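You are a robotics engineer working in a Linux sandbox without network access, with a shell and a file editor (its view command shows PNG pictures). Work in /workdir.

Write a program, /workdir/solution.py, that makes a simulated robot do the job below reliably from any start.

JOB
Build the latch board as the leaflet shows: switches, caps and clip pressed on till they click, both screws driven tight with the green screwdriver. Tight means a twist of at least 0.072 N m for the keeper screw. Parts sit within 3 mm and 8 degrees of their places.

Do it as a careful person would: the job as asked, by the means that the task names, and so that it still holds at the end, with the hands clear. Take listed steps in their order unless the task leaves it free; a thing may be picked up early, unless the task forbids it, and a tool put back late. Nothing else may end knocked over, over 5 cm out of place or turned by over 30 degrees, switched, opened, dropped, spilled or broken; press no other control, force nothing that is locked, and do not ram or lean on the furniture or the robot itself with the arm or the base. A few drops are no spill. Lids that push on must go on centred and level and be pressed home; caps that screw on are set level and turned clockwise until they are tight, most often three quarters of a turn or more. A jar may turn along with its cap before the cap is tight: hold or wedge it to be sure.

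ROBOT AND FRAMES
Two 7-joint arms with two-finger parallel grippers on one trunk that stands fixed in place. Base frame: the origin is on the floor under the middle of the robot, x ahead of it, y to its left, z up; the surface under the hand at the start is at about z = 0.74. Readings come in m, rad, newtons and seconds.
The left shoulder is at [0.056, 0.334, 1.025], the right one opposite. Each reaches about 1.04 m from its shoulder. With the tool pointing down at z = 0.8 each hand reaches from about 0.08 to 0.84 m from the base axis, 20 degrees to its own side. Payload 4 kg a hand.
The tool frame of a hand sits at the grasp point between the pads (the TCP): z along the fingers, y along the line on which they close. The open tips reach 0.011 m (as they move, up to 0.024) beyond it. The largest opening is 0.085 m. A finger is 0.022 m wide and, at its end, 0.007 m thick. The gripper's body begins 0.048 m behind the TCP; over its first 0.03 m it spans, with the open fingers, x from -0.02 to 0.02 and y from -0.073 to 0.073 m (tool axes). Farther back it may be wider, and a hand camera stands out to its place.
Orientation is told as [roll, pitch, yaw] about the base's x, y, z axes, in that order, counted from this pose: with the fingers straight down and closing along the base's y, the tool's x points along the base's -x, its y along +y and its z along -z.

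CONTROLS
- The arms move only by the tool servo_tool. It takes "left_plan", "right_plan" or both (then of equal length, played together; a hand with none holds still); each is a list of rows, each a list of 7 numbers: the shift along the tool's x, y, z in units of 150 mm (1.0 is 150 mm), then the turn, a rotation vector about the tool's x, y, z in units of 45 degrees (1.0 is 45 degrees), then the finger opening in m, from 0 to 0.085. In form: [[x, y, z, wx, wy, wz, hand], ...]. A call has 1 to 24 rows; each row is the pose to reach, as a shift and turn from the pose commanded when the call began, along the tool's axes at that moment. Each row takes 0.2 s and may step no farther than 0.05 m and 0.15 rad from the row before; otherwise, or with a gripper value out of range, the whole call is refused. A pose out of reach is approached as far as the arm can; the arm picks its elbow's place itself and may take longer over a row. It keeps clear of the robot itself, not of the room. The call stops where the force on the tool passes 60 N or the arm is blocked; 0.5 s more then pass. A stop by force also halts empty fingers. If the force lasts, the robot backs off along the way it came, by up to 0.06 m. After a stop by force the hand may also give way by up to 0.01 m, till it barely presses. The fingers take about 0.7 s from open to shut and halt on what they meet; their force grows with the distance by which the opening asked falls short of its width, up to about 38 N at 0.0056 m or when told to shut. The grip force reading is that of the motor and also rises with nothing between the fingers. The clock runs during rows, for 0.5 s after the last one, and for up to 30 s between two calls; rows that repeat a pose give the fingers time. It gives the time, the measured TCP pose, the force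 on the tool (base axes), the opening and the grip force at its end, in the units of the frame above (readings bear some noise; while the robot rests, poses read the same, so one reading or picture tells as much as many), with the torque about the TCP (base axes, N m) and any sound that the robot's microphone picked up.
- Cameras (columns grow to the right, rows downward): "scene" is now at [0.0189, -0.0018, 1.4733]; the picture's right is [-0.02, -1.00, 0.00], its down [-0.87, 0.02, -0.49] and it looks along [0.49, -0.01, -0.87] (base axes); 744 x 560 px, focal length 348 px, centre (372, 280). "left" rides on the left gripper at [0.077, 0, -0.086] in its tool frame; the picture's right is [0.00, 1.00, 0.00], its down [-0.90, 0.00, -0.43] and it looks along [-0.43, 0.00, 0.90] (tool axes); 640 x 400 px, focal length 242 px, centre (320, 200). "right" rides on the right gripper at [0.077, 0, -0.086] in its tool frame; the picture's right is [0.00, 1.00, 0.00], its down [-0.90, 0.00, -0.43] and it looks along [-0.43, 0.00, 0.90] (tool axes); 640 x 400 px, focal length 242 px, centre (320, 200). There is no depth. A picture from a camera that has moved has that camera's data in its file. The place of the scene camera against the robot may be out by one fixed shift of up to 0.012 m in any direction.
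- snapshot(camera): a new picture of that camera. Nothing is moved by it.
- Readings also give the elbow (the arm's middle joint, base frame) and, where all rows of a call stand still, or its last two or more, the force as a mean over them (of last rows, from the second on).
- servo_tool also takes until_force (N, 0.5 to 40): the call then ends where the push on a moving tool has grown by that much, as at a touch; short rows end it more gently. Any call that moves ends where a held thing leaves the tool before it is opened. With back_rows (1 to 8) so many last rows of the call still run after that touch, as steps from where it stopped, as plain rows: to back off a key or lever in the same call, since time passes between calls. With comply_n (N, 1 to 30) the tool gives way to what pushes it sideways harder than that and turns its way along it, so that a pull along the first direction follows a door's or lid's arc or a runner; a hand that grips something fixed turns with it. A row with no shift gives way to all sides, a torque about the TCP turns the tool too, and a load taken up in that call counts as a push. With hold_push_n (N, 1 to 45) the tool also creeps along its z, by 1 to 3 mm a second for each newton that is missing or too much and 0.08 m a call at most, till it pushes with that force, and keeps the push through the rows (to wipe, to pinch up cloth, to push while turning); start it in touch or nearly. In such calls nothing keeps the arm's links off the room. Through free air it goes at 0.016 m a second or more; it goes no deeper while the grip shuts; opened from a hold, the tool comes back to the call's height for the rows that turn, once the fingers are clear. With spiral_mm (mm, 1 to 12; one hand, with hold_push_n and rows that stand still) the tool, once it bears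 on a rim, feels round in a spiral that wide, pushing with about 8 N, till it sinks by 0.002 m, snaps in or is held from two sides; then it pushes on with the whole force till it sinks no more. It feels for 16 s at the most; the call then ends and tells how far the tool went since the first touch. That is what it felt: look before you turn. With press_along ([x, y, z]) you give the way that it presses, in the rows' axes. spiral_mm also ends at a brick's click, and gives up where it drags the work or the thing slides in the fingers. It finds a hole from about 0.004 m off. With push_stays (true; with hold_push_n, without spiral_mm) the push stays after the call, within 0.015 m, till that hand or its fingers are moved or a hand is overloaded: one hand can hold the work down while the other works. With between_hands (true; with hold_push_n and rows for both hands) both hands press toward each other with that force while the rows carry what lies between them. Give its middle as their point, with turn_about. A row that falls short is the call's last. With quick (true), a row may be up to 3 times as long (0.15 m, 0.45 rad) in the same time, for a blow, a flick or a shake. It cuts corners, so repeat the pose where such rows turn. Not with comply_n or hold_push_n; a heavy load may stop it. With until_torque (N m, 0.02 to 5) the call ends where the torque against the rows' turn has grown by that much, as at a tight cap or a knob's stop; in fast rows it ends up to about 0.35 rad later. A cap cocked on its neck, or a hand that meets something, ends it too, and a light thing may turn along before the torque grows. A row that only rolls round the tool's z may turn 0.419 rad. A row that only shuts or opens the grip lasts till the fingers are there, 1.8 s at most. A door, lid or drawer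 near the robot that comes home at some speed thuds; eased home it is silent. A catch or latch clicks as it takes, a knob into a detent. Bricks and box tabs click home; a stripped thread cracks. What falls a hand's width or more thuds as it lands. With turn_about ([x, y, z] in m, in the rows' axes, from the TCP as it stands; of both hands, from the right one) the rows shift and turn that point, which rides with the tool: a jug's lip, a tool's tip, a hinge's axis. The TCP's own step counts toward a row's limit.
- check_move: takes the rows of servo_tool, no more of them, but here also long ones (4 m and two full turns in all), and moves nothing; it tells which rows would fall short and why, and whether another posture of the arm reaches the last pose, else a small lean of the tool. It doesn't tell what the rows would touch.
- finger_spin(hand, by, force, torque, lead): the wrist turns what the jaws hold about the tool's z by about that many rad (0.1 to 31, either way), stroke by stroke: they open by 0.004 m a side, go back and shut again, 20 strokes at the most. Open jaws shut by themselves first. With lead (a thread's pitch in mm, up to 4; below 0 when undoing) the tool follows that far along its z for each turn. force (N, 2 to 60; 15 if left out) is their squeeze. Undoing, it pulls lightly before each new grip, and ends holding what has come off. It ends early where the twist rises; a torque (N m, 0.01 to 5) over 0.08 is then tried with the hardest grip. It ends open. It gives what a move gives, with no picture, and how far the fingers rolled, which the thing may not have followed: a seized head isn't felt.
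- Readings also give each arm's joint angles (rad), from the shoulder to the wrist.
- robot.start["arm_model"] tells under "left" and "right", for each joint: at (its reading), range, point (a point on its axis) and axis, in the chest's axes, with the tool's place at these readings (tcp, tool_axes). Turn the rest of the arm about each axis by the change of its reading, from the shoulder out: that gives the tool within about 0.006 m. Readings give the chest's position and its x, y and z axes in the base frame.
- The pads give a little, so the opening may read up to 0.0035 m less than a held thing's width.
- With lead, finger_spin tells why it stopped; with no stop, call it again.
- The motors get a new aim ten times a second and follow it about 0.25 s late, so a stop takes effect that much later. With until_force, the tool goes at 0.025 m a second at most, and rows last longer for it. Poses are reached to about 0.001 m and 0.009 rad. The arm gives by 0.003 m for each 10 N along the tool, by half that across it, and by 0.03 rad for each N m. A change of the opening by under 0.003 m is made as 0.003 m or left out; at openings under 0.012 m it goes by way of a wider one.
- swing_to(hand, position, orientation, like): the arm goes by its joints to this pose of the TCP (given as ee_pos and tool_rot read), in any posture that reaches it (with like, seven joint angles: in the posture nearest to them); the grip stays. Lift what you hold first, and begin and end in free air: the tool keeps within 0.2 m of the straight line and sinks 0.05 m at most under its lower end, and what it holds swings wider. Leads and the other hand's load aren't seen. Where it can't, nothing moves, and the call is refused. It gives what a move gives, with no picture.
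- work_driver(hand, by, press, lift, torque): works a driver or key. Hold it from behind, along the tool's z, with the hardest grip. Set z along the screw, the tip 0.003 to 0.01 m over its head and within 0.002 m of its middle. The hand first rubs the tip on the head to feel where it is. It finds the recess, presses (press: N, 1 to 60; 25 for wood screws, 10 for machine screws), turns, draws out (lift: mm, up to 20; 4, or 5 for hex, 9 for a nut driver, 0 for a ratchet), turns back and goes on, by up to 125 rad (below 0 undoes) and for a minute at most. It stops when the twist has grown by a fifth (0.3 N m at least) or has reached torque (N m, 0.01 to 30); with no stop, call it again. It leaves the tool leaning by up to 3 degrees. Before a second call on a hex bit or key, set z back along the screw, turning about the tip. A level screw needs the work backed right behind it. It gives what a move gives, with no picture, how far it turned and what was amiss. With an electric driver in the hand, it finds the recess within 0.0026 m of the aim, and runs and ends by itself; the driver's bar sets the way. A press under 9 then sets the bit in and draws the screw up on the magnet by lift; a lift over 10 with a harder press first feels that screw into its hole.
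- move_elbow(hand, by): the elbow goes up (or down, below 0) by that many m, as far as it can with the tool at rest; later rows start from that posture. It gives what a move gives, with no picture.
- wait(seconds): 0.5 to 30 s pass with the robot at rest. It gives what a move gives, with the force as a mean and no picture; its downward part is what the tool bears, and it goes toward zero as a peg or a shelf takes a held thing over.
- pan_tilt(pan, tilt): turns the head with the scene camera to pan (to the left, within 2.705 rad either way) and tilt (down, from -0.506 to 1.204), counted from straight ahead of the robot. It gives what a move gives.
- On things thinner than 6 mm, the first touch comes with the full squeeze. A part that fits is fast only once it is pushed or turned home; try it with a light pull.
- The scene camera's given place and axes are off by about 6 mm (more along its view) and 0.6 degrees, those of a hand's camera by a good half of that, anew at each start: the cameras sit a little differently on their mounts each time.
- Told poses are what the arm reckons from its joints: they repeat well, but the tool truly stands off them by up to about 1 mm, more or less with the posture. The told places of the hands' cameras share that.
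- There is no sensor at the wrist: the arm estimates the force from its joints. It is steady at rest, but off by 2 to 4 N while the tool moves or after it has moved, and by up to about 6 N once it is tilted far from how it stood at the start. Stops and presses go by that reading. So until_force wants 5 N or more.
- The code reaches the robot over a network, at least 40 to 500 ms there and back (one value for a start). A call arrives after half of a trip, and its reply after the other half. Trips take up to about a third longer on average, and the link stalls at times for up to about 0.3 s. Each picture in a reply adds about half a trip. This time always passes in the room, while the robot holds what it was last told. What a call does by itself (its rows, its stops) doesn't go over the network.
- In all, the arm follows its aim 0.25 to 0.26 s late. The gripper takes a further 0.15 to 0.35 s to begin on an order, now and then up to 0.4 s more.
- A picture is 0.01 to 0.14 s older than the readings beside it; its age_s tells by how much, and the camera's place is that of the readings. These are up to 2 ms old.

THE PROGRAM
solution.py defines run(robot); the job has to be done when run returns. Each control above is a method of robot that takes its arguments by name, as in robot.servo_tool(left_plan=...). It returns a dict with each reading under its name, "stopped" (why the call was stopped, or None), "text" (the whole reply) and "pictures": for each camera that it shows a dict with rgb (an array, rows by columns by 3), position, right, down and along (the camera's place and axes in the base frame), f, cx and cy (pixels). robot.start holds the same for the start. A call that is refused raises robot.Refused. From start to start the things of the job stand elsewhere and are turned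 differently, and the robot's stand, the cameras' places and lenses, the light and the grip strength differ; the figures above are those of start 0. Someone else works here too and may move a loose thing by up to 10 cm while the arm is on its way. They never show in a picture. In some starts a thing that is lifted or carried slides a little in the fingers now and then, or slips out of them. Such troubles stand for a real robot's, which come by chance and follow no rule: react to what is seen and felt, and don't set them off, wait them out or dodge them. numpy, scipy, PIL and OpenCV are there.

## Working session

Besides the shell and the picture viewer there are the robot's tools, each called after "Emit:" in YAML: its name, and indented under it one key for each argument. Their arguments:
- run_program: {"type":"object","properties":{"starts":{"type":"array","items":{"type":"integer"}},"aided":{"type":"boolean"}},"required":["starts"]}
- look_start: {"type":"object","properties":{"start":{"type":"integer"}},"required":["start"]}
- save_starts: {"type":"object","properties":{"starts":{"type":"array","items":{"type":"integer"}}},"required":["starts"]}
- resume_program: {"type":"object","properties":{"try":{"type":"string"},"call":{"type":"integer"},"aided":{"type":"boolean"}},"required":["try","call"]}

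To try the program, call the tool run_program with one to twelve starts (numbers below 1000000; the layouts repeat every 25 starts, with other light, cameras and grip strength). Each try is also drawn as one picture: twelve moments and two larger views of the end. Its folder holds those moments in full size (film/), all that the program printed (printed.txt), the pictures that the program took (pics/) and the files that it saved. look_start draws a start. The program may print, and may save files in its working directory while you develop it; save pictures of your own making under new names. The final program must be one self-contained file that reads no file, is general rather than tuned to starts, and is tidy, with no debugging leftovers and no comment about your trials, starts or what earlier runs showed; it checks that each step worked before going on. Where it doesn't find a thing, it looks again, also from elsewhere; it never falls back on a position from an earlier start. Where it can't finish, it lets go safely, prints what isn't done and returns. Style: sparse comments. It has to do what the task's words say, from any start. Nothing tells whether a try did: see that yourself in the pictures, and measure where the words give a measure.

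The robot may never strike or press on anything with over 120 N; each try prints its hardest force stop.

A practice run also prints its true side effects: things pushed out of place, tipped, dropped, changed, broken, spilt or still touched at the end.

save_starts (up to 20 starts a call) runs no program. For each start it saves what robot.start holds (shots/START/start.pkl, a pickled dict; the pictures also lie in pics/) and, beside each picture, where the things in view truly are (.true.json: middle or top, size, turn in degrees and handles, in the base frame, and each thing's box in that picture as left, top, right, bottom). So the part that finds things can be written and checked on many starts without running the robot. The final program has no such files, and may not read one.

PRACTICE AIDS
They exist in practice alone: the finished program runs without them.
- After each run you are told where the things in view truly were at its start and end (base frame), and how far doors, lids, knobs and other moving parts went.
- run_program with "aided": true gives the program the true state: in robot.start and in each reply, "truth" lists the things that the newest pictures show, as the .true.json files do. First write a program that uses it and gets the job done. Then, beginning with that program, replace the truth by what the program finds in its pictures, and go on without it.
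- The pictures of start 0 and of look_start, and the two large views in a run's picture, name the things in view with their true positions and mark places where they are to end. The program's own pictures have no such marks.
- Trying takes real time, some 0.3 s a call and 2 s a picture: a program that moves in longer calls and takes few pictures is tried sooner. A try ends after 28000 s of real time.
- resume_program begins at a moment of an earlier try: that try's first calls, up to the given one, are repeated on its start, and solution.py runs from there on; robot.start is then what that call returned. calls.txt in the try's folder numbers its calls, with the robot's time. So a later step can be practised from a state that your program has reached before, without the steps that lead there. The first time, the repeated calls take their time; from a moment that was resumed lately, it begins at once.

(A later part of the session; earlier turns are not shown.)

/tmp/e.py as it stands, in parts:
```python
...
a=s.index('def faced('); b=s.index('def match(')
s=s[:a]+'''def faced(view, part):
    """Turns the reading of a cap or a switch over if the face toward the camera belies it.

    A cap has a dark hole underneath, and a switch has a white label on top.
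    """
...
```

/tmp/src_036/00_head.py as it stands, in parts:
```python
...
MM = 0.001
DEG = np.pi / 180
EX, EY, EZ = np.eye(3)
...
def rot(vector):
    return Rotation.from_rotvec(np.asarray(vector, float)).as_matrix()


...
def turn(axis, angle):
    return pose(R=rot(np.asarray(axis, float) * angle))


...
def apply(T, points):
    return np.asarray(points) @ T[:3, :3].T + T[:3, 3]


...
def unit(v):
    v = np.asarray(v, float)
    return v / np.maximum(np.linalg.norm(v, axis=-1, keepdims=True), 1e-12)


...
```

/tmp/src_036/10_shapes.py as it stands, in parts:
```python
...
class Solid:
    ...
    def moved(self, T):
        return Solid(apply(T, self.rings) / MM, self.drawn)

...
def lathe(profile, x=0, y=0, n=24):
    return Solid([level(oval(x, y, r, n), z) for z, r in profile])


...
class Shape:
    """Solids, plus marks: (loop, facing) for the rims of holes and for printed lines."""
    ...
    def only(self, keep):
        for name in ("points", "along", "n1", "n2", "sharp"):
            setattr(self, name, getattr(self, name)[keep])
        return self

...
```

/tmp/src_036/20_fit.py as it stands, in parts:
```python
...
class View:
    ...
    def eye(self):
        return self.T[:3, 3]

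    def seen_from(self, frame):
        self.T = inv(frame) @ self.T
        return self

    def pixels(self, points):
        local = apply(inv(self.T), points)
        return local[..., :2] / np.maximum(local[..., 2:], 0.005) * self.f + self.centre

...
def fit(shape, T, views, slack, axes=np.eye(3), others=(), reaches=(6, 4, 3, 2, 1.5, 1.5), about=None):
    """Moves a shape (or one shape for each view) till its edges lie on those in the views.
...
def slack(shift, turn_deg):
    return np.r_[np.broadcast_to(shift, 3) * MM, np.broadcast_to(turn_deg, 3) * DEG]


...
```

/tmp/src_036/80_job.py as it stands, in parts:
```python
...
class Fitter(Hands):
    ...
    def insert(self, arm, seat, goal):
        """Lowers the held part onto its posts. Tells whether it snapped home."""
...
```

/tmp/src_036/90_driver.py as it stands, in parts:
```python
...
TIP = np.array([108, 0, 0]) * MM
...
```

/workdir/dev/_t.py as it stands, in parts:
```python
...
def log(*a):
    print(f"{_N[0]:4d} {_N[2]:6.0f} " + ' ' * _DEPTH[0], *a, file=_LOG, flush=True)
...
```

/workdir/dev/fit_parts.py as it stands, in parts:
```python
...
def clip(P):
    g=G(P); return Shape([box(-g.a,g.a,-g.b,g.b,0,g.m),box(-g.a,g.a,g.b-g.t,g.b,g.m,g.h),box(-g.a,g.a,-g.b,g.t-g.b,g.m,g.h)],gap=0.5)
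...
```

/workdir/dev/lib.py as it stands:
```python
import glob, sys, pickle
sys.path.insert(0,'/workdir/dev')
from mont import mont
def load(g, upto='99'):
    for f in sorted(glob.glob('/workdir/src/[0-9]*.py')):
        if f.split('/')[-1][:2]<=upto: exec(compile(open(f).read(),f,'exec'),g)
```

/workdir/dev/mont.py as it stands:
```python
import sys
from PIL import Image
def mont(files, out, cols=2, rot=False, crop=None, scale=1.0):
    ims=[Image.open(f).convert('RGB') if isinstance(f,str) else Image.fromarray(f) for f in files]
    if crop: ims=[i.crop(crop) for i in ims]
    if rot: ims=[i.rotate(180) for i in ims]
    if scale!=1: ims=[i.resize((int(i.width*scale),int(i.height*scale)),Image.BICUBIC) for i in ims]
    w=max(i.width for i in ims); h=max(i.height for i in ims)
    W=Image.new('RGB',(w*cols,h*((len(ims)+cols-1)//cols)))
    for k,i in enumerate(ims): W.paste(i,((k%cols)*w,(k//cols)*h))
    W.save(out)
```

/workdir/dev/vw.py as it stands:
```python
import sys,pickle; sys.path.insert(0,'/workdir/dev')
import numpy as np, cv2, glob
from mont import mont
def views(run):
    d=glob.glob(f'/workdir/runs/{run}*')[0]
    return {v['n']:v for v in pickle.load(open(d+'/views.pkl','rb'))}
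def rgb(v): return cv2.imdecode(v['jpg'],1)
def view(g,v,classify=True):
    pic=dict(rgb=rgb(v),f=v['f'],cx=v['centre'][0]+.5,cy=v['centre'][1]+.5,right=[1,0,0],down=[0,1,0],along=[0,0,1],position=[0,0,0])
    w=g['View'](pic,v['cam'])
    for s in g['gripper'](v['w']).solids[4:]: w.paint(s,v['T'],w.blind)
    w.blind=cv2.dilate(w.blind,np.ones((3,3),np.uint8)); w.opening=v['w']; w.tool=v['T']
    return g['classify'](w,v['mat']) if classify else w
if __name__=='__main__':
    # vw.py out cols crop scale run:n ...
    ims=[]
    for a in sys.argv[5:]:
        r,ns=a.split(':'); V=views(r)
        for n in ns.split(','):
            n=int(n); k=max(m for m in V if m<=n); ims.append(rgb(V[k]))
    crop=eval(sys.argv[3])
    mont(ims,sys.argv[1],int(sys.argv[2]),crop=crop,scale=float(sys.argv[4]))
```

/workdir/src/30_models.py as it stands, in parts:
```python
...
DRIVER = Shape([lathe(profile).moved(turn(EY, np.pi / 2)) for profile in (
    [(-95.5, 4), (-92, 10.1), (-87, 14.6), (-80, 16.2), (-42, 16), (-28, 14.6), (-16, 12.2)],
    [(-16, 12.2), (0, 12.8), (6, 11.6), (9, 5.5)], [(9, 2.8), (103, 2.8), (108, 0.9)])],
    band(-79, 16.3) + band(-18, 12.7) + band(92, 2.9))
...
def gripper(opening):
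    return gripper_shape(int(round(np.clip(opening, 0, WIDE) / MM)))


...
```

View /tmp/a.png

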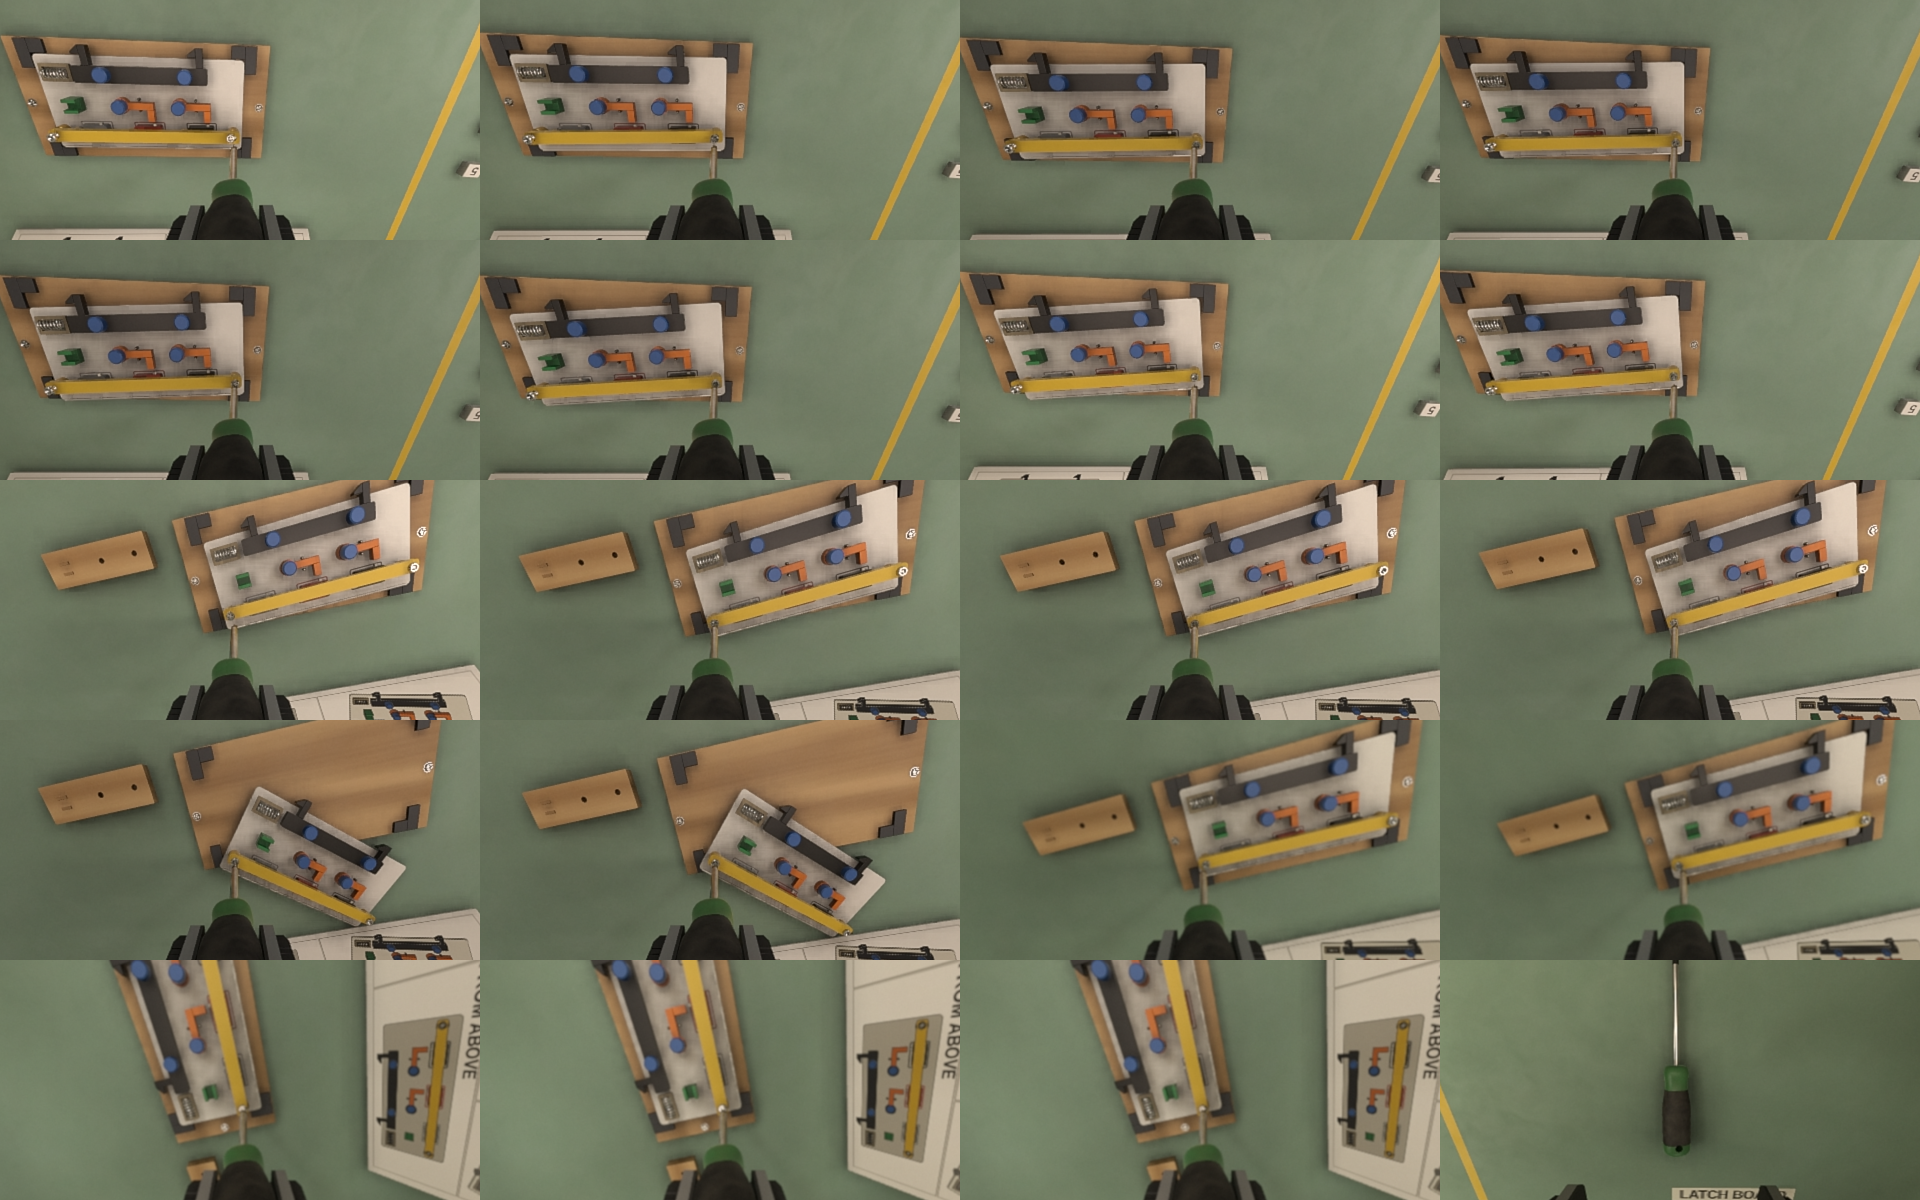

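```bash
cd /workdir && cat > /tmp/c8.py <<'E'
import sys; sys.path.insert(0,'dev')
from lib import *; load(globals())
from vw import *
np.set_printoptions(precision=2,suppress=True,linewidth=200)
D=pickle.load(open('/tmp/drv.pkl','rb'))
def shaft(r,x0=45,x1=100): 
    s=Shape([lathe([(9,r),(103,r)],n=48).moved(turn(EY,np.pi/2))],gap=2.0)
    return s.only((np.abs(s.along[:,0])>0.9)&(s.points[:,0]>x0*MM)&(s.points[:,0]<x1*MM))
SH={r:shaft(r) for r in (2.6,2.8,3.0,3.2,3.4)}
res=[]
for v in D[::3]:
    w=view(globals(),v,False).seen_from(v['T']); L=v['load'][1]; row=[]
    for r,S in SH.items():
        fits=[fit(S,turn(EX,a*DEG)@L,[w],slack([0.01,0.01,0.01],[0.3,0.01,0.01]),reaches=(1.5,1.5),about=np.zeros(3)) for a in np.arange(-2,2.1,0.4)]
        T,f=max(fits,key=lambda f:f[1]); row.append((f,apply(T,TIP)[1]*1000))
    res.append(row)
res=np.array(res); print(res[...,0].mean(0)); print(np.std(res[...,1]-res[:,2:3,1],0))
E
OMP_NUM_THREADS=1 python /tmp/c8.py
```

```text
[0.53 0.54 0.56 0.55 0.52]
[1.71 1.42 0.   0.95 1.4 ]
```

```bash
cd /workdir && cat > /tmp/c9.py <<'E'
import sys; sys.path.insert(0,'dev')
from lib import *; load(globals())
from vw import *
np.set_printoptions(precision=2,suppress=True,linewidth=200)
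D=pickle.load(open('/tmp/drv.pkl','rb')); ims=[]
for v in [v for v in D if v['k'] in (1,6)][-60:]:
    w=view(globals(),v,False).seen_from(v['T']); L=v['load'][1]
    xs=np.arange(112,30,-0.4); ys=np.arange(-9,9.01,0.15)
    side=unit(np.cross(L[:3,0],w.eye-L[:3,3])); side*=np.sign(side[1])
    P=apply(L,np.outer(xs,EX)*MM)[:,None]+ys[None,:,None]*side*MM
    uv=w.pixels(P).astype(np.float32)
    im=cv2.remap(rgb(v),uv[...,0],uv[...,1],cv2.INTER_CUBIC); im=np.clip(im*(130/im.mean()),0,255).astype('u1')
    im[::6,[40,80]]=(255,0,0)
    cv2.putText(im,v['run'].replace('_start','/')+f" {v['n']}",(2,12),0,0.4,(255,255,255),1)
    ims.append(im)
mont(ims,'/tmp/a.png',15)
E
OMP_NUM_THREADS=1 python /tmp/c9.py
```

```text
(no output)
```

View /tmp/a.png

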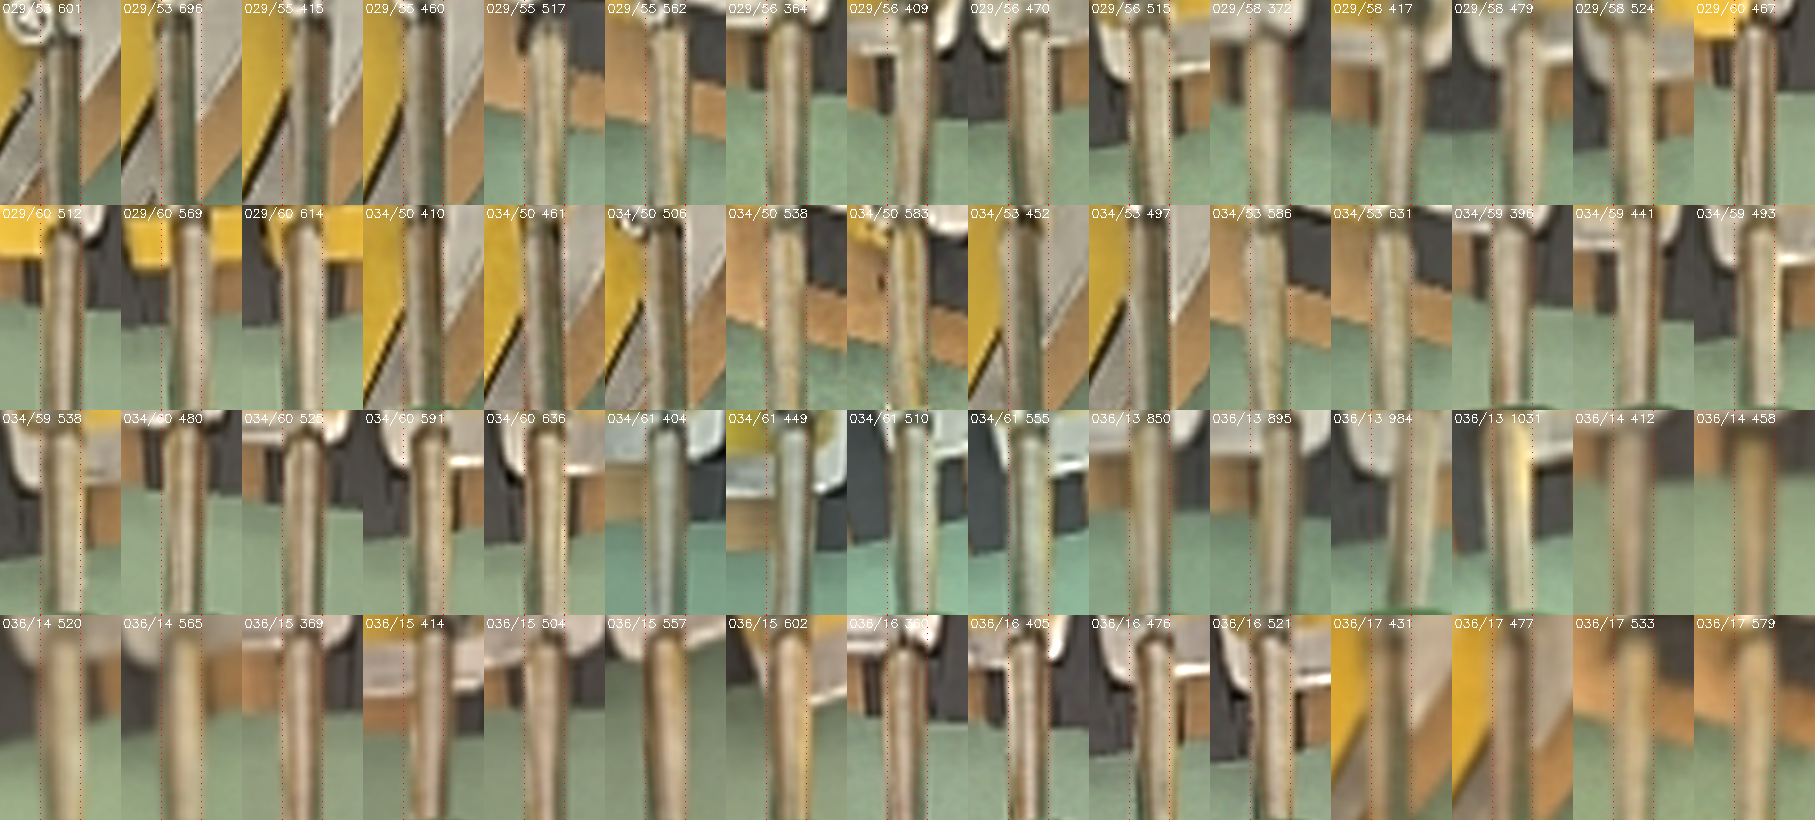

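```bash
cd /workdir && cat > /tmp/c10.py <<'E'
import sys; sys.path.insert(0,'dev')
from lib import *; load(globals())
from vw import *
np.set_printoptions(precision=2,suppress=True,linewidth=200)
D=pickle.load(open('/tmp/drv.pkl','rb'))
def strip(w,L,x0=48,x1=100,ys=np.arange(-6,6.01,0.25)):
    xs=np.arange(x1,x0,-1.0)
    side=unit(np.cross(L[:3,0],w.eye-L[:3,3]))
    P=apply(L,np.outer(xs,EX)*MM)[:,None]+ys[None,:,None]*side*MM
    uv=w.pixels(P).astype(np.float32)
    return np.log(cv2.remap(w.rgb,uv[...,0],uv[...,1],cv2.INTER_LINEAR)+8),ys
def feat(s): return np.dstack([s.mean(2)*0.5,(s[...,0]-s[...,1]),(s[...,2]-s[...,1])])
def sc_fg(w,L,r=3.1):
    s,ys=strip(w,L); s=cv2.GaussianBlur(feat(s),(0,0),0.1,sigmaY=1.5)
    out=0
    for sg in (-1,1):
        bg=s[:,(sg*ys>r+0.8)&(sg*ys<r+2.1)].mean(1,keepdims=True)
        d=np.linalg.norm(s-bg,axis=2); d=np.minimum(d/0.1,1)
        out+=d[:,(sg*ys>r-1.6)&(sg*ys<r)].mean()-d[:,(sg*ys>r)&(sg*ys<r+1.6)].mean()
    return out
def sc_sd(w,L,r=3.1):
    s,ys=strip(w,L); s=feat(s)
    sd=np.linalg.norm(s-np.median(s,0),axis=2).mean(0)
    return sum(np.log(sd[(sg*ys>r)&(sg*ys<r+1.6)].mean()/sd[(sg*ys>r-1.6)&(sg*ys<r)].mean()) for sg in (-1,1))
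def sc_tv(w,L,r=3.1):
    s,ys=strip(w,L); s=cv2.GaussianBlur(feat(s),(0,0),0.1,sigmaY=1.5)
    sd=np.sqrt((np.linalg.norm(s[4:]-s[:-4],axis=2)**2).mean(0))
    return sum(np.log(sd[(sg*ys>r)&(sg*ys<r+1.6)].mean()/sd[(sg*ys>r-1.6)&(sg*ys<r)].mean()) for sg in (-1,1))
if __name__=='__main__':
  res=[]
  A=np.arange(-2.4,2.41,0.06)
  for v in D:
    w=view(globals(),v,False).seen_from(v['T']); L=v['load'][1]
    Ts=[turn(EX,a*DEG)@L for a in A]; y=np.array([apply(T,TIP)[1]*1000 for T in Ts])
    S=np.array([[f(w,T) for T in Ts] for f in (sc_fg,sc_sd,sc_tv)])
    res.append([*y[S.argmax(1)],y[(S[0]+S[2]).argmax()],v['tip'][1],v['trueup'][1],*S.max(1)])
  res=np.array(res); pickle.dump(res,open('/tmp/res.pkl','wb'))
  for i in range(6): print(i,[f"{np.median(res[:,i]-res[:,j]):.2f}/{np.percentile(np.abs(res[:,i]-res[:,j]),[50,90,99])}" for j in (2,)])
  last=None
  for v,r in zip(D,res):
    if v['k']==1: print(f"\n{v['run']} {v['n']} TU {r[5]:.1f}:",end=' ')
    print(f"{r[0]:.1f}|{r[2]:.1f}|{r[4]:.1f}",end='  ')
E
OMP_NUM_THREADS=1 python /tmp/c10.py
```

```text
0 ['0.00/[0.65 4.19 4.82]']
1 ['0.00/[0.16 1.13 4.28]']
2 ['0.00/[0. 0. 0.]']
3 ['0.00/[0.   0.33 2.06]']
4 ['-0.27/[0.42 1.62 3.06]']
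5 ['-0.16/[0.8  2.77 4.41]']

028_start7 85 TU 3.5: 2.2|2.2|2.4  1.9|0.2|2.0  1.5|-0.8|1.7  1.4|0.4|1.5  -3.4|-0.0|0.5  3.7|-0.0|0.1  -3.6|0.1|0.1  -3.4|0.1|0.0  3.2|0.8|0.1  
028_start7 187 TU 0.3: -0.4|-0.1|-1.3  -0.3|0.3|-1.2  -0.2|0.3|-0.6  0.1|0.2|-0.2  0.0|0.3|-1.2  -0.2|-0.2|-0.7  -0.1|0.1|-0.4  0.1|0.4|-0.0  -0.0|-0.0|-0.1  
029_start50 425 TU 1.8: -1.2|2.4|1.9  4.6|1.7|1.7  -2.2|1.7|1.8  1.7|1.0|1.5  1.3|1.9|1.3  1.5|1.6|1.5  1.3|0.8|1.2  -2.6|0.9|1.2  1.0|0.7|1.1  
029_start50 529 TU 0.6: 0.9|-0.4|-1.5  -0.1|1.6|0.2  0.7|0.9|0.6  0.3|0.8|0.6  0.2|1.6|0.3  0.4|-0.2|0.4  0.6|0.6|0.3  0.5|0.8|0.4  0.2|0.5|0.2  
029_start52 398 TU 4.2: 4.9|4.1|4.4  3.8|5.2|4.1  4.6|3.3|3.5  4.0|3.2|3.2  2.7|3.0|2.9  2.2|3.2|2.4  1.9|3.1|2.4  3.7|0.8|2.0  1.8|2.2|2.0  
029_start52 502 TU 1.2: 0.3|0.8|1.4  1.4|0.7|1.1  1.4|-0.1|1.4  1.2|-0.1|1.2  0.5|0.8|1.0  1.1|-0.0|1.0  1.1|-0.0|0.9  1.7|-0.1|0.8  1.2|-0.2|0.7  
029_start53 505 TU 1.2: 1.5|0.8|1.5  5.8|1.3|1.3  5.8|1.3|1.4  
029_start53 556 TU 2.7: 0.7|0.7|0.9  0.7|-0.2|0.7  0.7|2.7|0.9  0.9|2.5|0.9  1.4|-1.4|0.7  1.5|2.9|1.1  1.5|-1.6|1.4  1.4|-1.6|0.8  -3.2|7.3|1.6  1.5|3.1|1.6  1.5|7.1|1.7  1.4|-1.7|1.5  1.3|3.1|1.6  
029_start53 696 TU 1.7: 0.6|1.6|0.6  
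029_start55 415 TU -1.0: -4.1|0.7|0.5  -3.6|0.6|0.5  -3.7|0.5|0.4  0.6|0.8|0.5  -3.5|0.7|0.5  -2.7|0.8|0.6  -2.8|0.6|0.5  -2.6|0.6|0.7  -3.2|0.9|0.5  
029_start55 517 TU -0.6: 0.0|0.3|-0.5  0.1|-0.3|-0.7  0.3|0.4|0.3  0.0|0.5|0.1  0.1|0.5|-0.7  0.3|-0.3|-0.2  -0.0|0.5|0.1  -0.1|0.6|0.2  -0.1|0.6|0.2  0.1|0.4|0.4  0.1|0.7|0.5  
029_start56 364 TU -0.4: -0.3|0.2|-0.2  -0.2|0.1|-1.3  2.5|0.0|-2.0  -0.3|-0.3|-0.4  -0.5|-0.2|-1.9  -0.4|-0.7|-1.8  -0.7|-0.7|-2.1  -0.4|-0.6|-0.5  -0.2|-0.6|-0.5  0.5|0.7|-0.8  
029_start56 470 TU 0.3: -3.8|0.6|0.3  -4.0|0.6|0.4  0.4|0.4|0.4  -3.9|0.4|0.5  -4.0|0.5|0.4  -3.8|0.6|0.4  -4.0|0.5|0.4  0.6|0.4|0.3  0.3|0.5|0.4  
029_start58 372 TU -3.1: -0.9|-3.9|-4.3  -3.5|-2.8|-3.8  -3.0|-3.5|-4.0  -3.2|-3.4|-3.9  -2.8|-2.9|-4.6  -2.6|-2.6|-4.1  0.4|-2.4|-4.1  0.5|-2.3|-3.8  -2.3|-2.0|-3.5  0.9|-2.3|-2.6  
029_start58 479 TU -3.3: -1.3|-1.5|-1.7  -5.4|-1.0|-1.1  -5.1|-0.8|0.1  -4.2|0.1|0.3  -4.3|-0.2|0.0  -4.9|-0.1|0.0  -5.0|-0.2|-0.2  2.6|-0.5|-0.5  3.3|0.2|-0.5  
029_start60 467 TU 0.4: 0.1|-0.1|0.3  2.6|0.2|-0.0  -0.2|0.1|-0.2  -0.6|-0.1|-0.5  -0.3|0.2|-0.4  0.3|-0.1|-0.4  -0.6|-0.1|-0.2  -0.2|-0.0|-0.4  -0.9|-0.1|-0.3  
029_start60 569 TU -1.4: 1.0|-0.3|-0.3  1.3|-0.2|-0.1  1.0|-0.3|-0.1  1.0|0.9|-0.2  0.7|-0.3|0.1  1.1|1.2|-0.4  1.0|1.1|-0.1  1.4|-0.6|-0.0  
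034_start50 410 TU 1.0: 4.8|1.8|1.3  5.9|2.7|1.3  -1.6|2.6|1.5  
034_start50 461 TU 0.9: -2.9|1.4|0.6  -3.4|0.5|0.7  -3.3|0.7|0.7  -3.0|0.7|0.8  -3.3|0.4|0.6  -3.6|1.5|0.5  
034_start50 538 TU 0.6: 1.1|0.8|0.3  1.3|0.6|0.5  1.8|0.7|0.6  2.0|0.7|0.4  0.1|0.8|0.4  1.5|1.2|0.5  1.5|-0.3|0.5  1.4|1.4|0.3  1.6|0.8|0.5  
034_start53 452 TU 4.0: -0.6|3.5|2.8  1.4|1.4|1.4  4.3|1.4|1.5  1.3|1.3|1.2  4.4|1.3|1.4  4.3|1.0|1.3  1.3|1.5|1.1  4.2|1.1|1.2  1.5|1.5|1.3  
034_start53 586 TU 2.8: 1.5|0.5|1.7  1.5|1.7|1.4  1.5|1.9|1.2  1.4|1.9|1.1  1.3|1.6|1.1  1.4|1.9|0.9  0.6|2.1|0.7  0.9|2.0|0.5  0.7|0.8|-0.2  
034_start59 396 TU -0.4: -1.1|-1.1|-1.8  -0.8|-0.8|-1.2  -0.9|-0.9|-1.1  -0.7|-0.7|-0.9  -0.4|-0.3|-1.1  -0.6|-0.1|-1.8  2.9|-0.2|-1.7  -0.1|-0.1|-1.5  -0.2|-0.2|-1.9  
034_start59 493 TU -0.8: -0.1|-0.3|-0.6  -4.3|-0.3|-0.5  -0.3|-0.1|-0.4  -4.7|-0.1|-0.6  -4.5|0.1|-0.5  -0.0|-0.2|-0.5  -4.7|-0.0|-0.4  -4.7|0.1|-0.6  -4.6|0.1|-0.4  
034_start60 480 TU -0.3: 0.2|0.4|-0.1  -0.1|0.0|-0.5  -0.0|-0.2|-0.6  -0.1|-0.2|-1.2  -0.4|-0.4|-0.4  -0.3|-0.1|-1.0  -0.7|-0.1|-1.0  -0.7|-0.0|-1.2  -0.7|-0.2|-0.6  -0.6|0.0|-1.0  
034_start60 591 TU -1.0: -4.1|0.1|-0.0  -0.0|-0.0|0.1  0.1|0.1|-0.3  0.4|0.1|-0.1  0.1|0.1|-0.0  -3.9|0.1|0.2  0.3|0.2|0.1  0.1|0.1|0.2  0.1|0.4|0.0  
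034_start61 404 TU -0.9: -0.8|-0.8|-0.9  -0.6|-0.9|-1.8  -0.6|-1.3|-1.7  -0.7|-1.2|-2.2  -0.6|-1.3|-1.8  1.4|-0.4|-2.2  -0.3|-0.1|-2.2  -0.5|-0.5|-2.3  -0.7|-0.5|-2.1  -0.7|-1.3|-1.6  
034_start61 510 TU -1.3: 2.1|-0.0|-0.7  2.1|-0.3|-0.4  2.2|-0.3|-0.4  2.1|-0.2|-0.4  2.2|-0.1|-0.3  2.2|-0.1|-0.3  -2.6|-0.1|-0.4  -4.2|0.1|0.4  -2.4|-0.1|0.0  -4.3|0.0|0.3  
036_start13 850 TU 1.9: 2.4|2.2|-0.2  0.7|0.6|-0.8  0.3|0.3|-1.4  1.0|1.0|-1.6  0.5|0.1|-1.8  -0.1|-0.1|-2.1  -0.8|-0.0|-1.5  0.2|-0.3|-1.6  0.1|-0.2|1.1  2.4|-0.2|-1.1  -0.0|-0.0|-2.0  0.2|-0.2|-2.1  -0.3|-0.3|-2.4  
036_start13 984 TU -4.3: 0.7|-0.4|-4.4  -3.7|-0.4|-2.0  -3.4|-0.4|-1.8  0.9|0.1|-0.4  -3.1|-0.6|0.6  2.5|0.1|0.8  1.8|-0.1|0.8  -2.9|-0.2|0.8  -2.5|1.1|1.5  2.6|0.8|0.8  -1.2|0.1|-0.2  2.2|-0.1|-0.2  2.0|-0.0|-0.6  
036_start14 412 TU 2.9: 2.1|2.1|2.1  1.8|1.9|1.5  1.6|0.7|1.4  0.9|0.7|0.6  0.9|0.9|0.9  1.5|0.9|1.4  0.9|1.1|0.7  0.8|0.5|0.3  0.6|0.9|0.0  0.8|0.8|0.2  
036_start14 520 TU 0.8: 1.8|1.1|0.6  2.9|1.1|0.0  2.9|1.0|0.2  2.3|1.0|0.8  2.8|0.7|0.6  0.6|0.4|0.3  2.7|0.6|1.3  3.5|0.3|-0.3  3.0|-0.1|-0.3  3.3|0.0|-0.4  0.9|0.1|-0.2  
036_start15 369 TU -1.0: -1.0|-1.0|-3.1  0.1|-1.3|-2.1  -0.8|-1.3|-2.7  -0.7|-0.9|-2.5  -0.6|-1.3|-2.6  -0.8|-1.0|-2.5  -0.7|-0.7|-2.5  -0.7|-0.9|-2.6  -0.7|-0.5|-2.5  -0.9|-0.9|-2.5  -0.8|-0.9|-2.5  -0.5|-0.7|-2.8  -0.5|-0.3|-2.7  
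036_start15 504 TU -0.7: -0.5|-0.8|-1.5  -0.6|-0.7|-0.9  -0.2|-0.2|-0.1  -1.0|-1.0|-1.3  
036_start15 557 TU -0.3: -0.8|-0.5|-0.7  1.9|-0.1|-0.0  1.1|-1.0|0.2  1.5|-0.8|-0.1  1.5|-0.6|-0.5  1.9|0.1|-0.3  1.9|0.3|-0.4  1.8|-0.6|0.2  1.8|0.6|0.8  0.2|-0.6|0.0  0.3|1.5|0.2  0.2|0.4|-0.1  -0.4|0.4|0.8  
036_start16 360 TU -2.4: -3.6|-2.6|-2.4  -1.7|-1.7|-1.9  -1.6|-2.0|-2.6  -1.4|-1.7|-1.9  -1.7|-1.5|-0.8  -1.2|-1.1|-0.8  -0.7|-1.0|-1.6  -1.4|-1.1|-1.4  -1.1|-0.9|-1.4  1.6|-0.9|-0.8  -1.3|-0.6|-1.0  
036_start16 476 TU -1.2: -0.4|-0.6|-0.5  -4.6|-0.3|-0.6  -4.7|-0.3|-0.3  -4.5|-0.3|-0.5  -4.8|-0.2|-0.3  -4.5|-0.1|-0.3  -4.4|0.0|-0.2  -4.3|-0.2|-0.4  -4.8|-0.2|-0.3  
036_start17 431 TU 1.0: -3.3|0.5|0.6  -2.5|1.1|1.2  -3.6|-0.0|0.1  -3.5|0.4|0.1  -3.8|0.3|0.0  -3.9|0.0|0.2  -3.7|0.2|-0.0  -3.5|-0.0|0.1  -3.6|-0.1|0.3  
036_start17 533 TU 0.0: -0.1|1.0|0.2  0.8|0.4|0.2  1.0|0.7|0.6  0.6|0.8|0.0  0.9|0.7|0.1  0.4|0.7|0.4  1.1|0.6|0.6  1.1|0.6|0.8  0.4|1.0|0.2  0.8|0.7|0.3  
```

```bash
cd /workdir && cat > /tmp/c11.py <<'E'
import sys; sys.path.insert(0,'dev')
from lib import *; load(globals())
from vw import *
np.set_printoptions(precision=2,suppress=True,linewidth=200)
D=pickle.load(open('/tmp/drv.pkl','rb')); res=pickle.load(open('/tmp/res.pkl','rb'))
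def part(x0,x1,longi):
    s=Shape(DRIVER.solids[:2],gap=1.0); return s.only((s.points[:,0]>x0*MM)&(s.points[:,0]<x1*MM)&((np.abs(s.along[:,0])>0.5)|(not longi)))
G=part(-15,10,False); G2=part(-15,4,True)
out=[]
for v in D:
    w=view(globals(),v,False).seen_from(v['T']); L=v['load'][1].copy()
    d=L[:3,0].copy(); d[1]=0; L[:3,:3]=rot(np.cross(L[:3,0],unit(d)))@L[:3,:3]; L[1,3]=0
    row=[]
    for S in (G,G2):
        T,f=fit(S,L,[w],slack([0.01,2,2],0.01),others=[(gripper(v['w']),np.eye(4))],reaches=(5,4,3,2,1.5,1.5))
        row+=[T[1,3]*1000,f]
    out.append(row)
out=np.array(out); ok=np.abs(res[:,2]-res[:,4])<0.6; y=(res[:,2]+res[:,4])/2
for c in (0,2):
    p=np.polyfit(out[ok,c],y[ok],1); print(p,np.std(np.polyval(p,out[ok,c])-y[ok]),np.std(y[ok]),out[:,c+1].mean())
for v,r,o in zip(D,res,out):
    if v['k']==1: print(f"\n{v['run']} {v['n']} TU {r[5]:.1f}:",end=' ')
    if v['k']<6: print(f"{r[2]:.1f}|{r[4]:.1f}|{o[0]*3:.1f}|{o[2]*3:.1f}",end='  ')
E
OMP_NUM_THREADS=1 python /tmp/c11.py
```

```text
[2.49 0.92] 0.6643992256836209 1.02393933870713 0.4846668774199594
[1.31 0.54] 0.8832324348795567 1.02393933870713 0.4484481658688903

028_start7 85 TU 3.5: 2.2|2.4|0.7|0.5  0.2|2.0|0.6|-0.3  -0.8|1.7|0.2|-1.0  0.4|1.5|0.3|-1.0  -0.0|0.5|-1.2|-1.5  
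028_start7 187 TU 0.3: -0.1|-1.3|-0.4|0.9  0.3|-1.2|-0.2|0.7  0.3|-0.6|-0.1|0.6  0.2|-0.2|0.5|0.8  0.3|-1.2|-0.3|0.6  
029_start50 425 TU 1.8: 2.4|1.9|1.9|-0.8  1.7|1.7|-0.3|-0.6  1.7|1.8|-0.4|-0.9  1.0|1.5|-0.0|-0.3  1.9|1.3|-0.6|-0.8  
029_start50 529 TU 0.6: -0.4|-1.5|-0.5|-1.0  1.6|0.2|-0.9|-1.0  0.9|0.6|-0.9|-1.1  0.8|0.6|-0.5|-0.7  1.6|0.3|-1.0|-1.1  
029_start52 398 TU 4.2: 4.1|4.4|2.3|2.2  5.2|4.1|1.7|1.5  3.3|3.5|1.3|1.1  3.2|3.2|0.9|1.0  3.0|2.9|0.4|0.9  
029_start52 502 TU 1.2: 0.8|1.4|-0.2|-0.1  0.7|1.1|0.8|1.5  -0.1|1.4|-0.3|1.2  -0.1|1.2|0.7|-0.6  0.8|1.0|0.1|-1.0  
029_start53 505 TU 1.2: 0.8|1.5|1.8|1.9  1.3|1.3|2.2|1.9  1.3|1.4|2.0|1.9  
029_start53 556 TU 2.7: 0.7|0.9|0.4|0.4  -0.2|0.7|0.2|0.4  2.7|0.9|0.4|0.9  2.5|0.9|0.8|1.0  -1.4|0.7|0.4|0.6  
029_start53 696 TU 1.7: 1.6|0.6|0.9|1.0  
029_start55 415 TU -1.0: 0.7|0.5|-1.8|-1.8  0.6|0.5|-1.7|-1.8  0.5|0.4|-2.1|-1.8  0.8|0.5|-1.5|-1.6  0.7|0.5|-1.7|-1.7  
029_start55 517 TU -0.6: 0.3|-0.5|-1.7|-2.0  -0.3|-0.7|-1.5|-1.7  0.4|0.3|-1.4|-1.6  0.5|0.1|-1.5|-1.7  0.5|-0.7|-1.3|-1.7  
029_start56 364 TU -0.4: 0.2|-0.2|-0.9|-1.1  0.1|-1.3|-0.8|-1.2  0.0|-2.0|-0.8|-1.1  -0.3|-0.4|-0.8|-1.3  -0.2|-1.9|-0.9|-1.3  
029_start56 470 TU 0.3: 0.6|0.3|-0.8|-1.0  0.6|0.4|-1.0|-1.3  0.4|0.4|-0.7|-1.2  0.4|0.5|-0.8|-1.1  0.5|0.4|-1.0|-1.2  
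029_start58 372 TU -3.1: -3.9|-4.3|-4.4|-2.4  -2.8|-3.8|-3.7|-1.5  -3.5|-4.0|-3.4|-4.1  -3.4|-3.9|-2.7|-1.7  -2.9|-4.6|-2.6|-4.2  
029_start58 479 TU -3.3: -1.5|-1.7|-2.4|-0.1  -1.0|-1.1|-2.6|-0.4  -0.8|0.1|-2.6|0.1  0.1|0.3|-2.3|0.2  -0.2|0.0|-1.7|0.5  
029_start60 467 TU 0.4: -0.1|0.3|-0.6|-0.7  0.2|-0.0|-0.7|-0.9  0.1|-0.2|-0.8|-0.8  -0.1|-0.5|-0.9|-0.9  0.2|-0.4|-1.0|-1.0  
029_start60 569 TU -1.4: -0.3|-0.3|-0.6|-0.3  -0.2|-0.1|-0.9|-0.4  -0.3|-0.1|-0.9|-0.4  0.9|-0.2|-1.0|-0.4  -0.3|0.1|-0.9|-0.4  
034_start50 410 TU 1.0: 1.8|1.3|-0.7|-0.1  2.7|1.3|-0.5|-1.4  2.6|1.5|-0.6|-1.2  
034_start50 461 TU 0.9: 1.4|0.6|-0.3|-1.1  0.5|0.7|-0.5|-1.4  0.7|0.7|-0.6|-1.1  0.7|0.8|0.2|-1.3  0.4|0.6|-0.4|-1.4  
034_start50 538 TU 0.6: 0.8|0.3|-0.8|-0.8  0.6|0.5|-0.9|-1.1  0.7|0.6|-0.9|-1.2  0.7|0.4|-1.2|-1.5  0.8|0.4|-0.8|-1.5  
034_start53 452 TU 4.0: 3.5|2.8|1.3|1.5  1.4|1.4|-0.2|-0.4  1.4|1.5|-0.1|-0.3  1.3|1.2|0.1|-0.8  1.3|1.4|-0.6|-0.9  
034_start53 586 TU 2.8: 0.5|1.7|0.3|0.9  1.7|1.4|0.4|0.0  1.9|1.2|0.3|-0.1  1.9|1.1|0.2|-0.2  1.6|1.1|0.2|-0.5  
034_start59 396 TU -0.4: -1.1|-1.8|-1.6|-2.5  -0.8|-1.2|-1.5|-2.2  -0.9|-1.1|-1.0|-2.3  -0.7|-0.9|-1.1|-2.3  -0.3|-1.1|-0.9|-0.8  
034_start59 493 TU -0.8: -0.3|-0.6|-1.3|-0.3  -0.3|-0.5|-1.4|-0.4  -0.1|-0.4|-1.4|-0.6  -0.1|-0.6|-1.2|-0.8  0.1|-0.5|-1.4|-0.6  
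034_start60 480 TU -0.3: 0.4|-0.1|-0.7|-1.4  0.0|-0.5|-0.4|0.7  -0.2|-0.6|0.1|0.7  -0.2|-1.2|0.1|-0.3  -0.4|-0.4|-0.6|-1.4  
034_start60 591 TU -1.0: 0.1|-0.0|-1.1|1.0  -0.0|0.1|-0.6|-1.2  0.1|-0.3|-0.9|-1.1  0.1|-0.1|-0.4|-1.3  0.1|-0.0|-1.2|-1.3  
034_start61 404 TU -0.9: -0.8|-0.9|-1.7|-2.0  -0.9|-1.8|-1.6|-1.9  -1.3|-1.7|-1.5|-1.8  -1.2|-2.2|-1.6|-1.8  -1.3|-1.8|-1.6|-1.7  
034_start61 510 TU -1.3: -0.0|-0.7|-1.4|-1.0  -0.3|-0.4|-1.5|-0.9  -0.3|-0.4|-1.5|-1.0  -0.2|-0.4|-1.4|-1.0  -0.1|-0.3|-1.4|-1.1  
036_start13 850 TU 1.9: 2.2|-0.2|0.8|0.5  0.6|-0.8|-0.2|-0.3  0.3|-1.4|-0.6|-1.4  1.0|-1.6|-1.1|-1.2  0.1|-1.8|-0.8|-1.7  
036_start13 984 TU -4.3: -0.4|-4.4|-1.4|-1.1  -0.4|-2.0|-1.6|-1.2  -0.4|-1.8|-1.6|-0.8  0.1|-0.4|-1.8|-0.9  -0.6|0.6|-1.4|-1.0  
036_start14 412 TU 2.9: 2.1|2.1|2.0|1.5  1.9|1.5|1.3|1.2  0.7|1.4|0.9|2.1  0.7|0.6|1.0|0.5  0.9|0.9|0.5|0.3  
036_start14 520 TU 0.8: 1.1|0.6|-0.6|1.6  1.1|0.0|-0.3|1.7  1.0|0.2|-0.3|1.6  1.0|0.8|-0.6|1.6  0.7|0.6|-0.5|1.6  
036_start15 369 TU -1.0: -1.0|-3.1|-2.3|-2.4  -1.3|-2.1|-2.1|-2.4  -1.3|-2.7|-1.9|-2.1  -0.9|-2.5|-1.7|-2.2  -1.3|-2.6|-1.8|-2.2  
036_start15 504 TU -0.7: -0.8|-1.5|-1.6|-1.5  -0.7|-0.9|-1.5|-1.9  -0.2|-0.1|-1.2|-1.6  -1.0|-1.3|-1.7|-2.2  
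036_start15 557 TU -0.3: -0.5|-0.7|-1.7|-2.0  -0.1|-0.0|-1.1|-1.9  -1.0|0.2|-1.0|-2.1  -0.8|-0.1|-1.1|-1.9  -0.6|-0.5|-1.5|-1.9  
036_start16 360 TU -2.4: -2.6|-2.4|-3.9|-1.8  -1.7|-1.9|-3.2|-3.5  -2.0|-2.6|-2.4|-2.9  -1.7|-1.9|-2.6|-2.6  -1.5|-0.8|-2.0|-2.4  
036_start16 476 TU -1.2: -0.6|-0.5|-1.9|-1.8  -0.3|-0.6|-1.7|-1.7  -0.3|-0.3|-1.4|-1.7  -0.3|-0.5|-1.7|-1.6  -0.2|-0.3|-1.4|-1.6  
036_start17 431 TU 1.0: 0.5|0.6|-2.1|-1.9  1.1|1.2|-0.8|-1.0  -0.0|0.1|-1.1|-2.3  0.4|0.1|-0.8|-2.5  0.3|0.0|-1.5|-2.4  
036_start17 533 TU 0.0: 1.0|0.2|-0.9|1.4  0.4|0.2|-0.2|2.0  0.7|0.6|0.0|1.3  0.8|0.0|-0.1|-1.5  0.7|0.1|-1.0|1.2  
```

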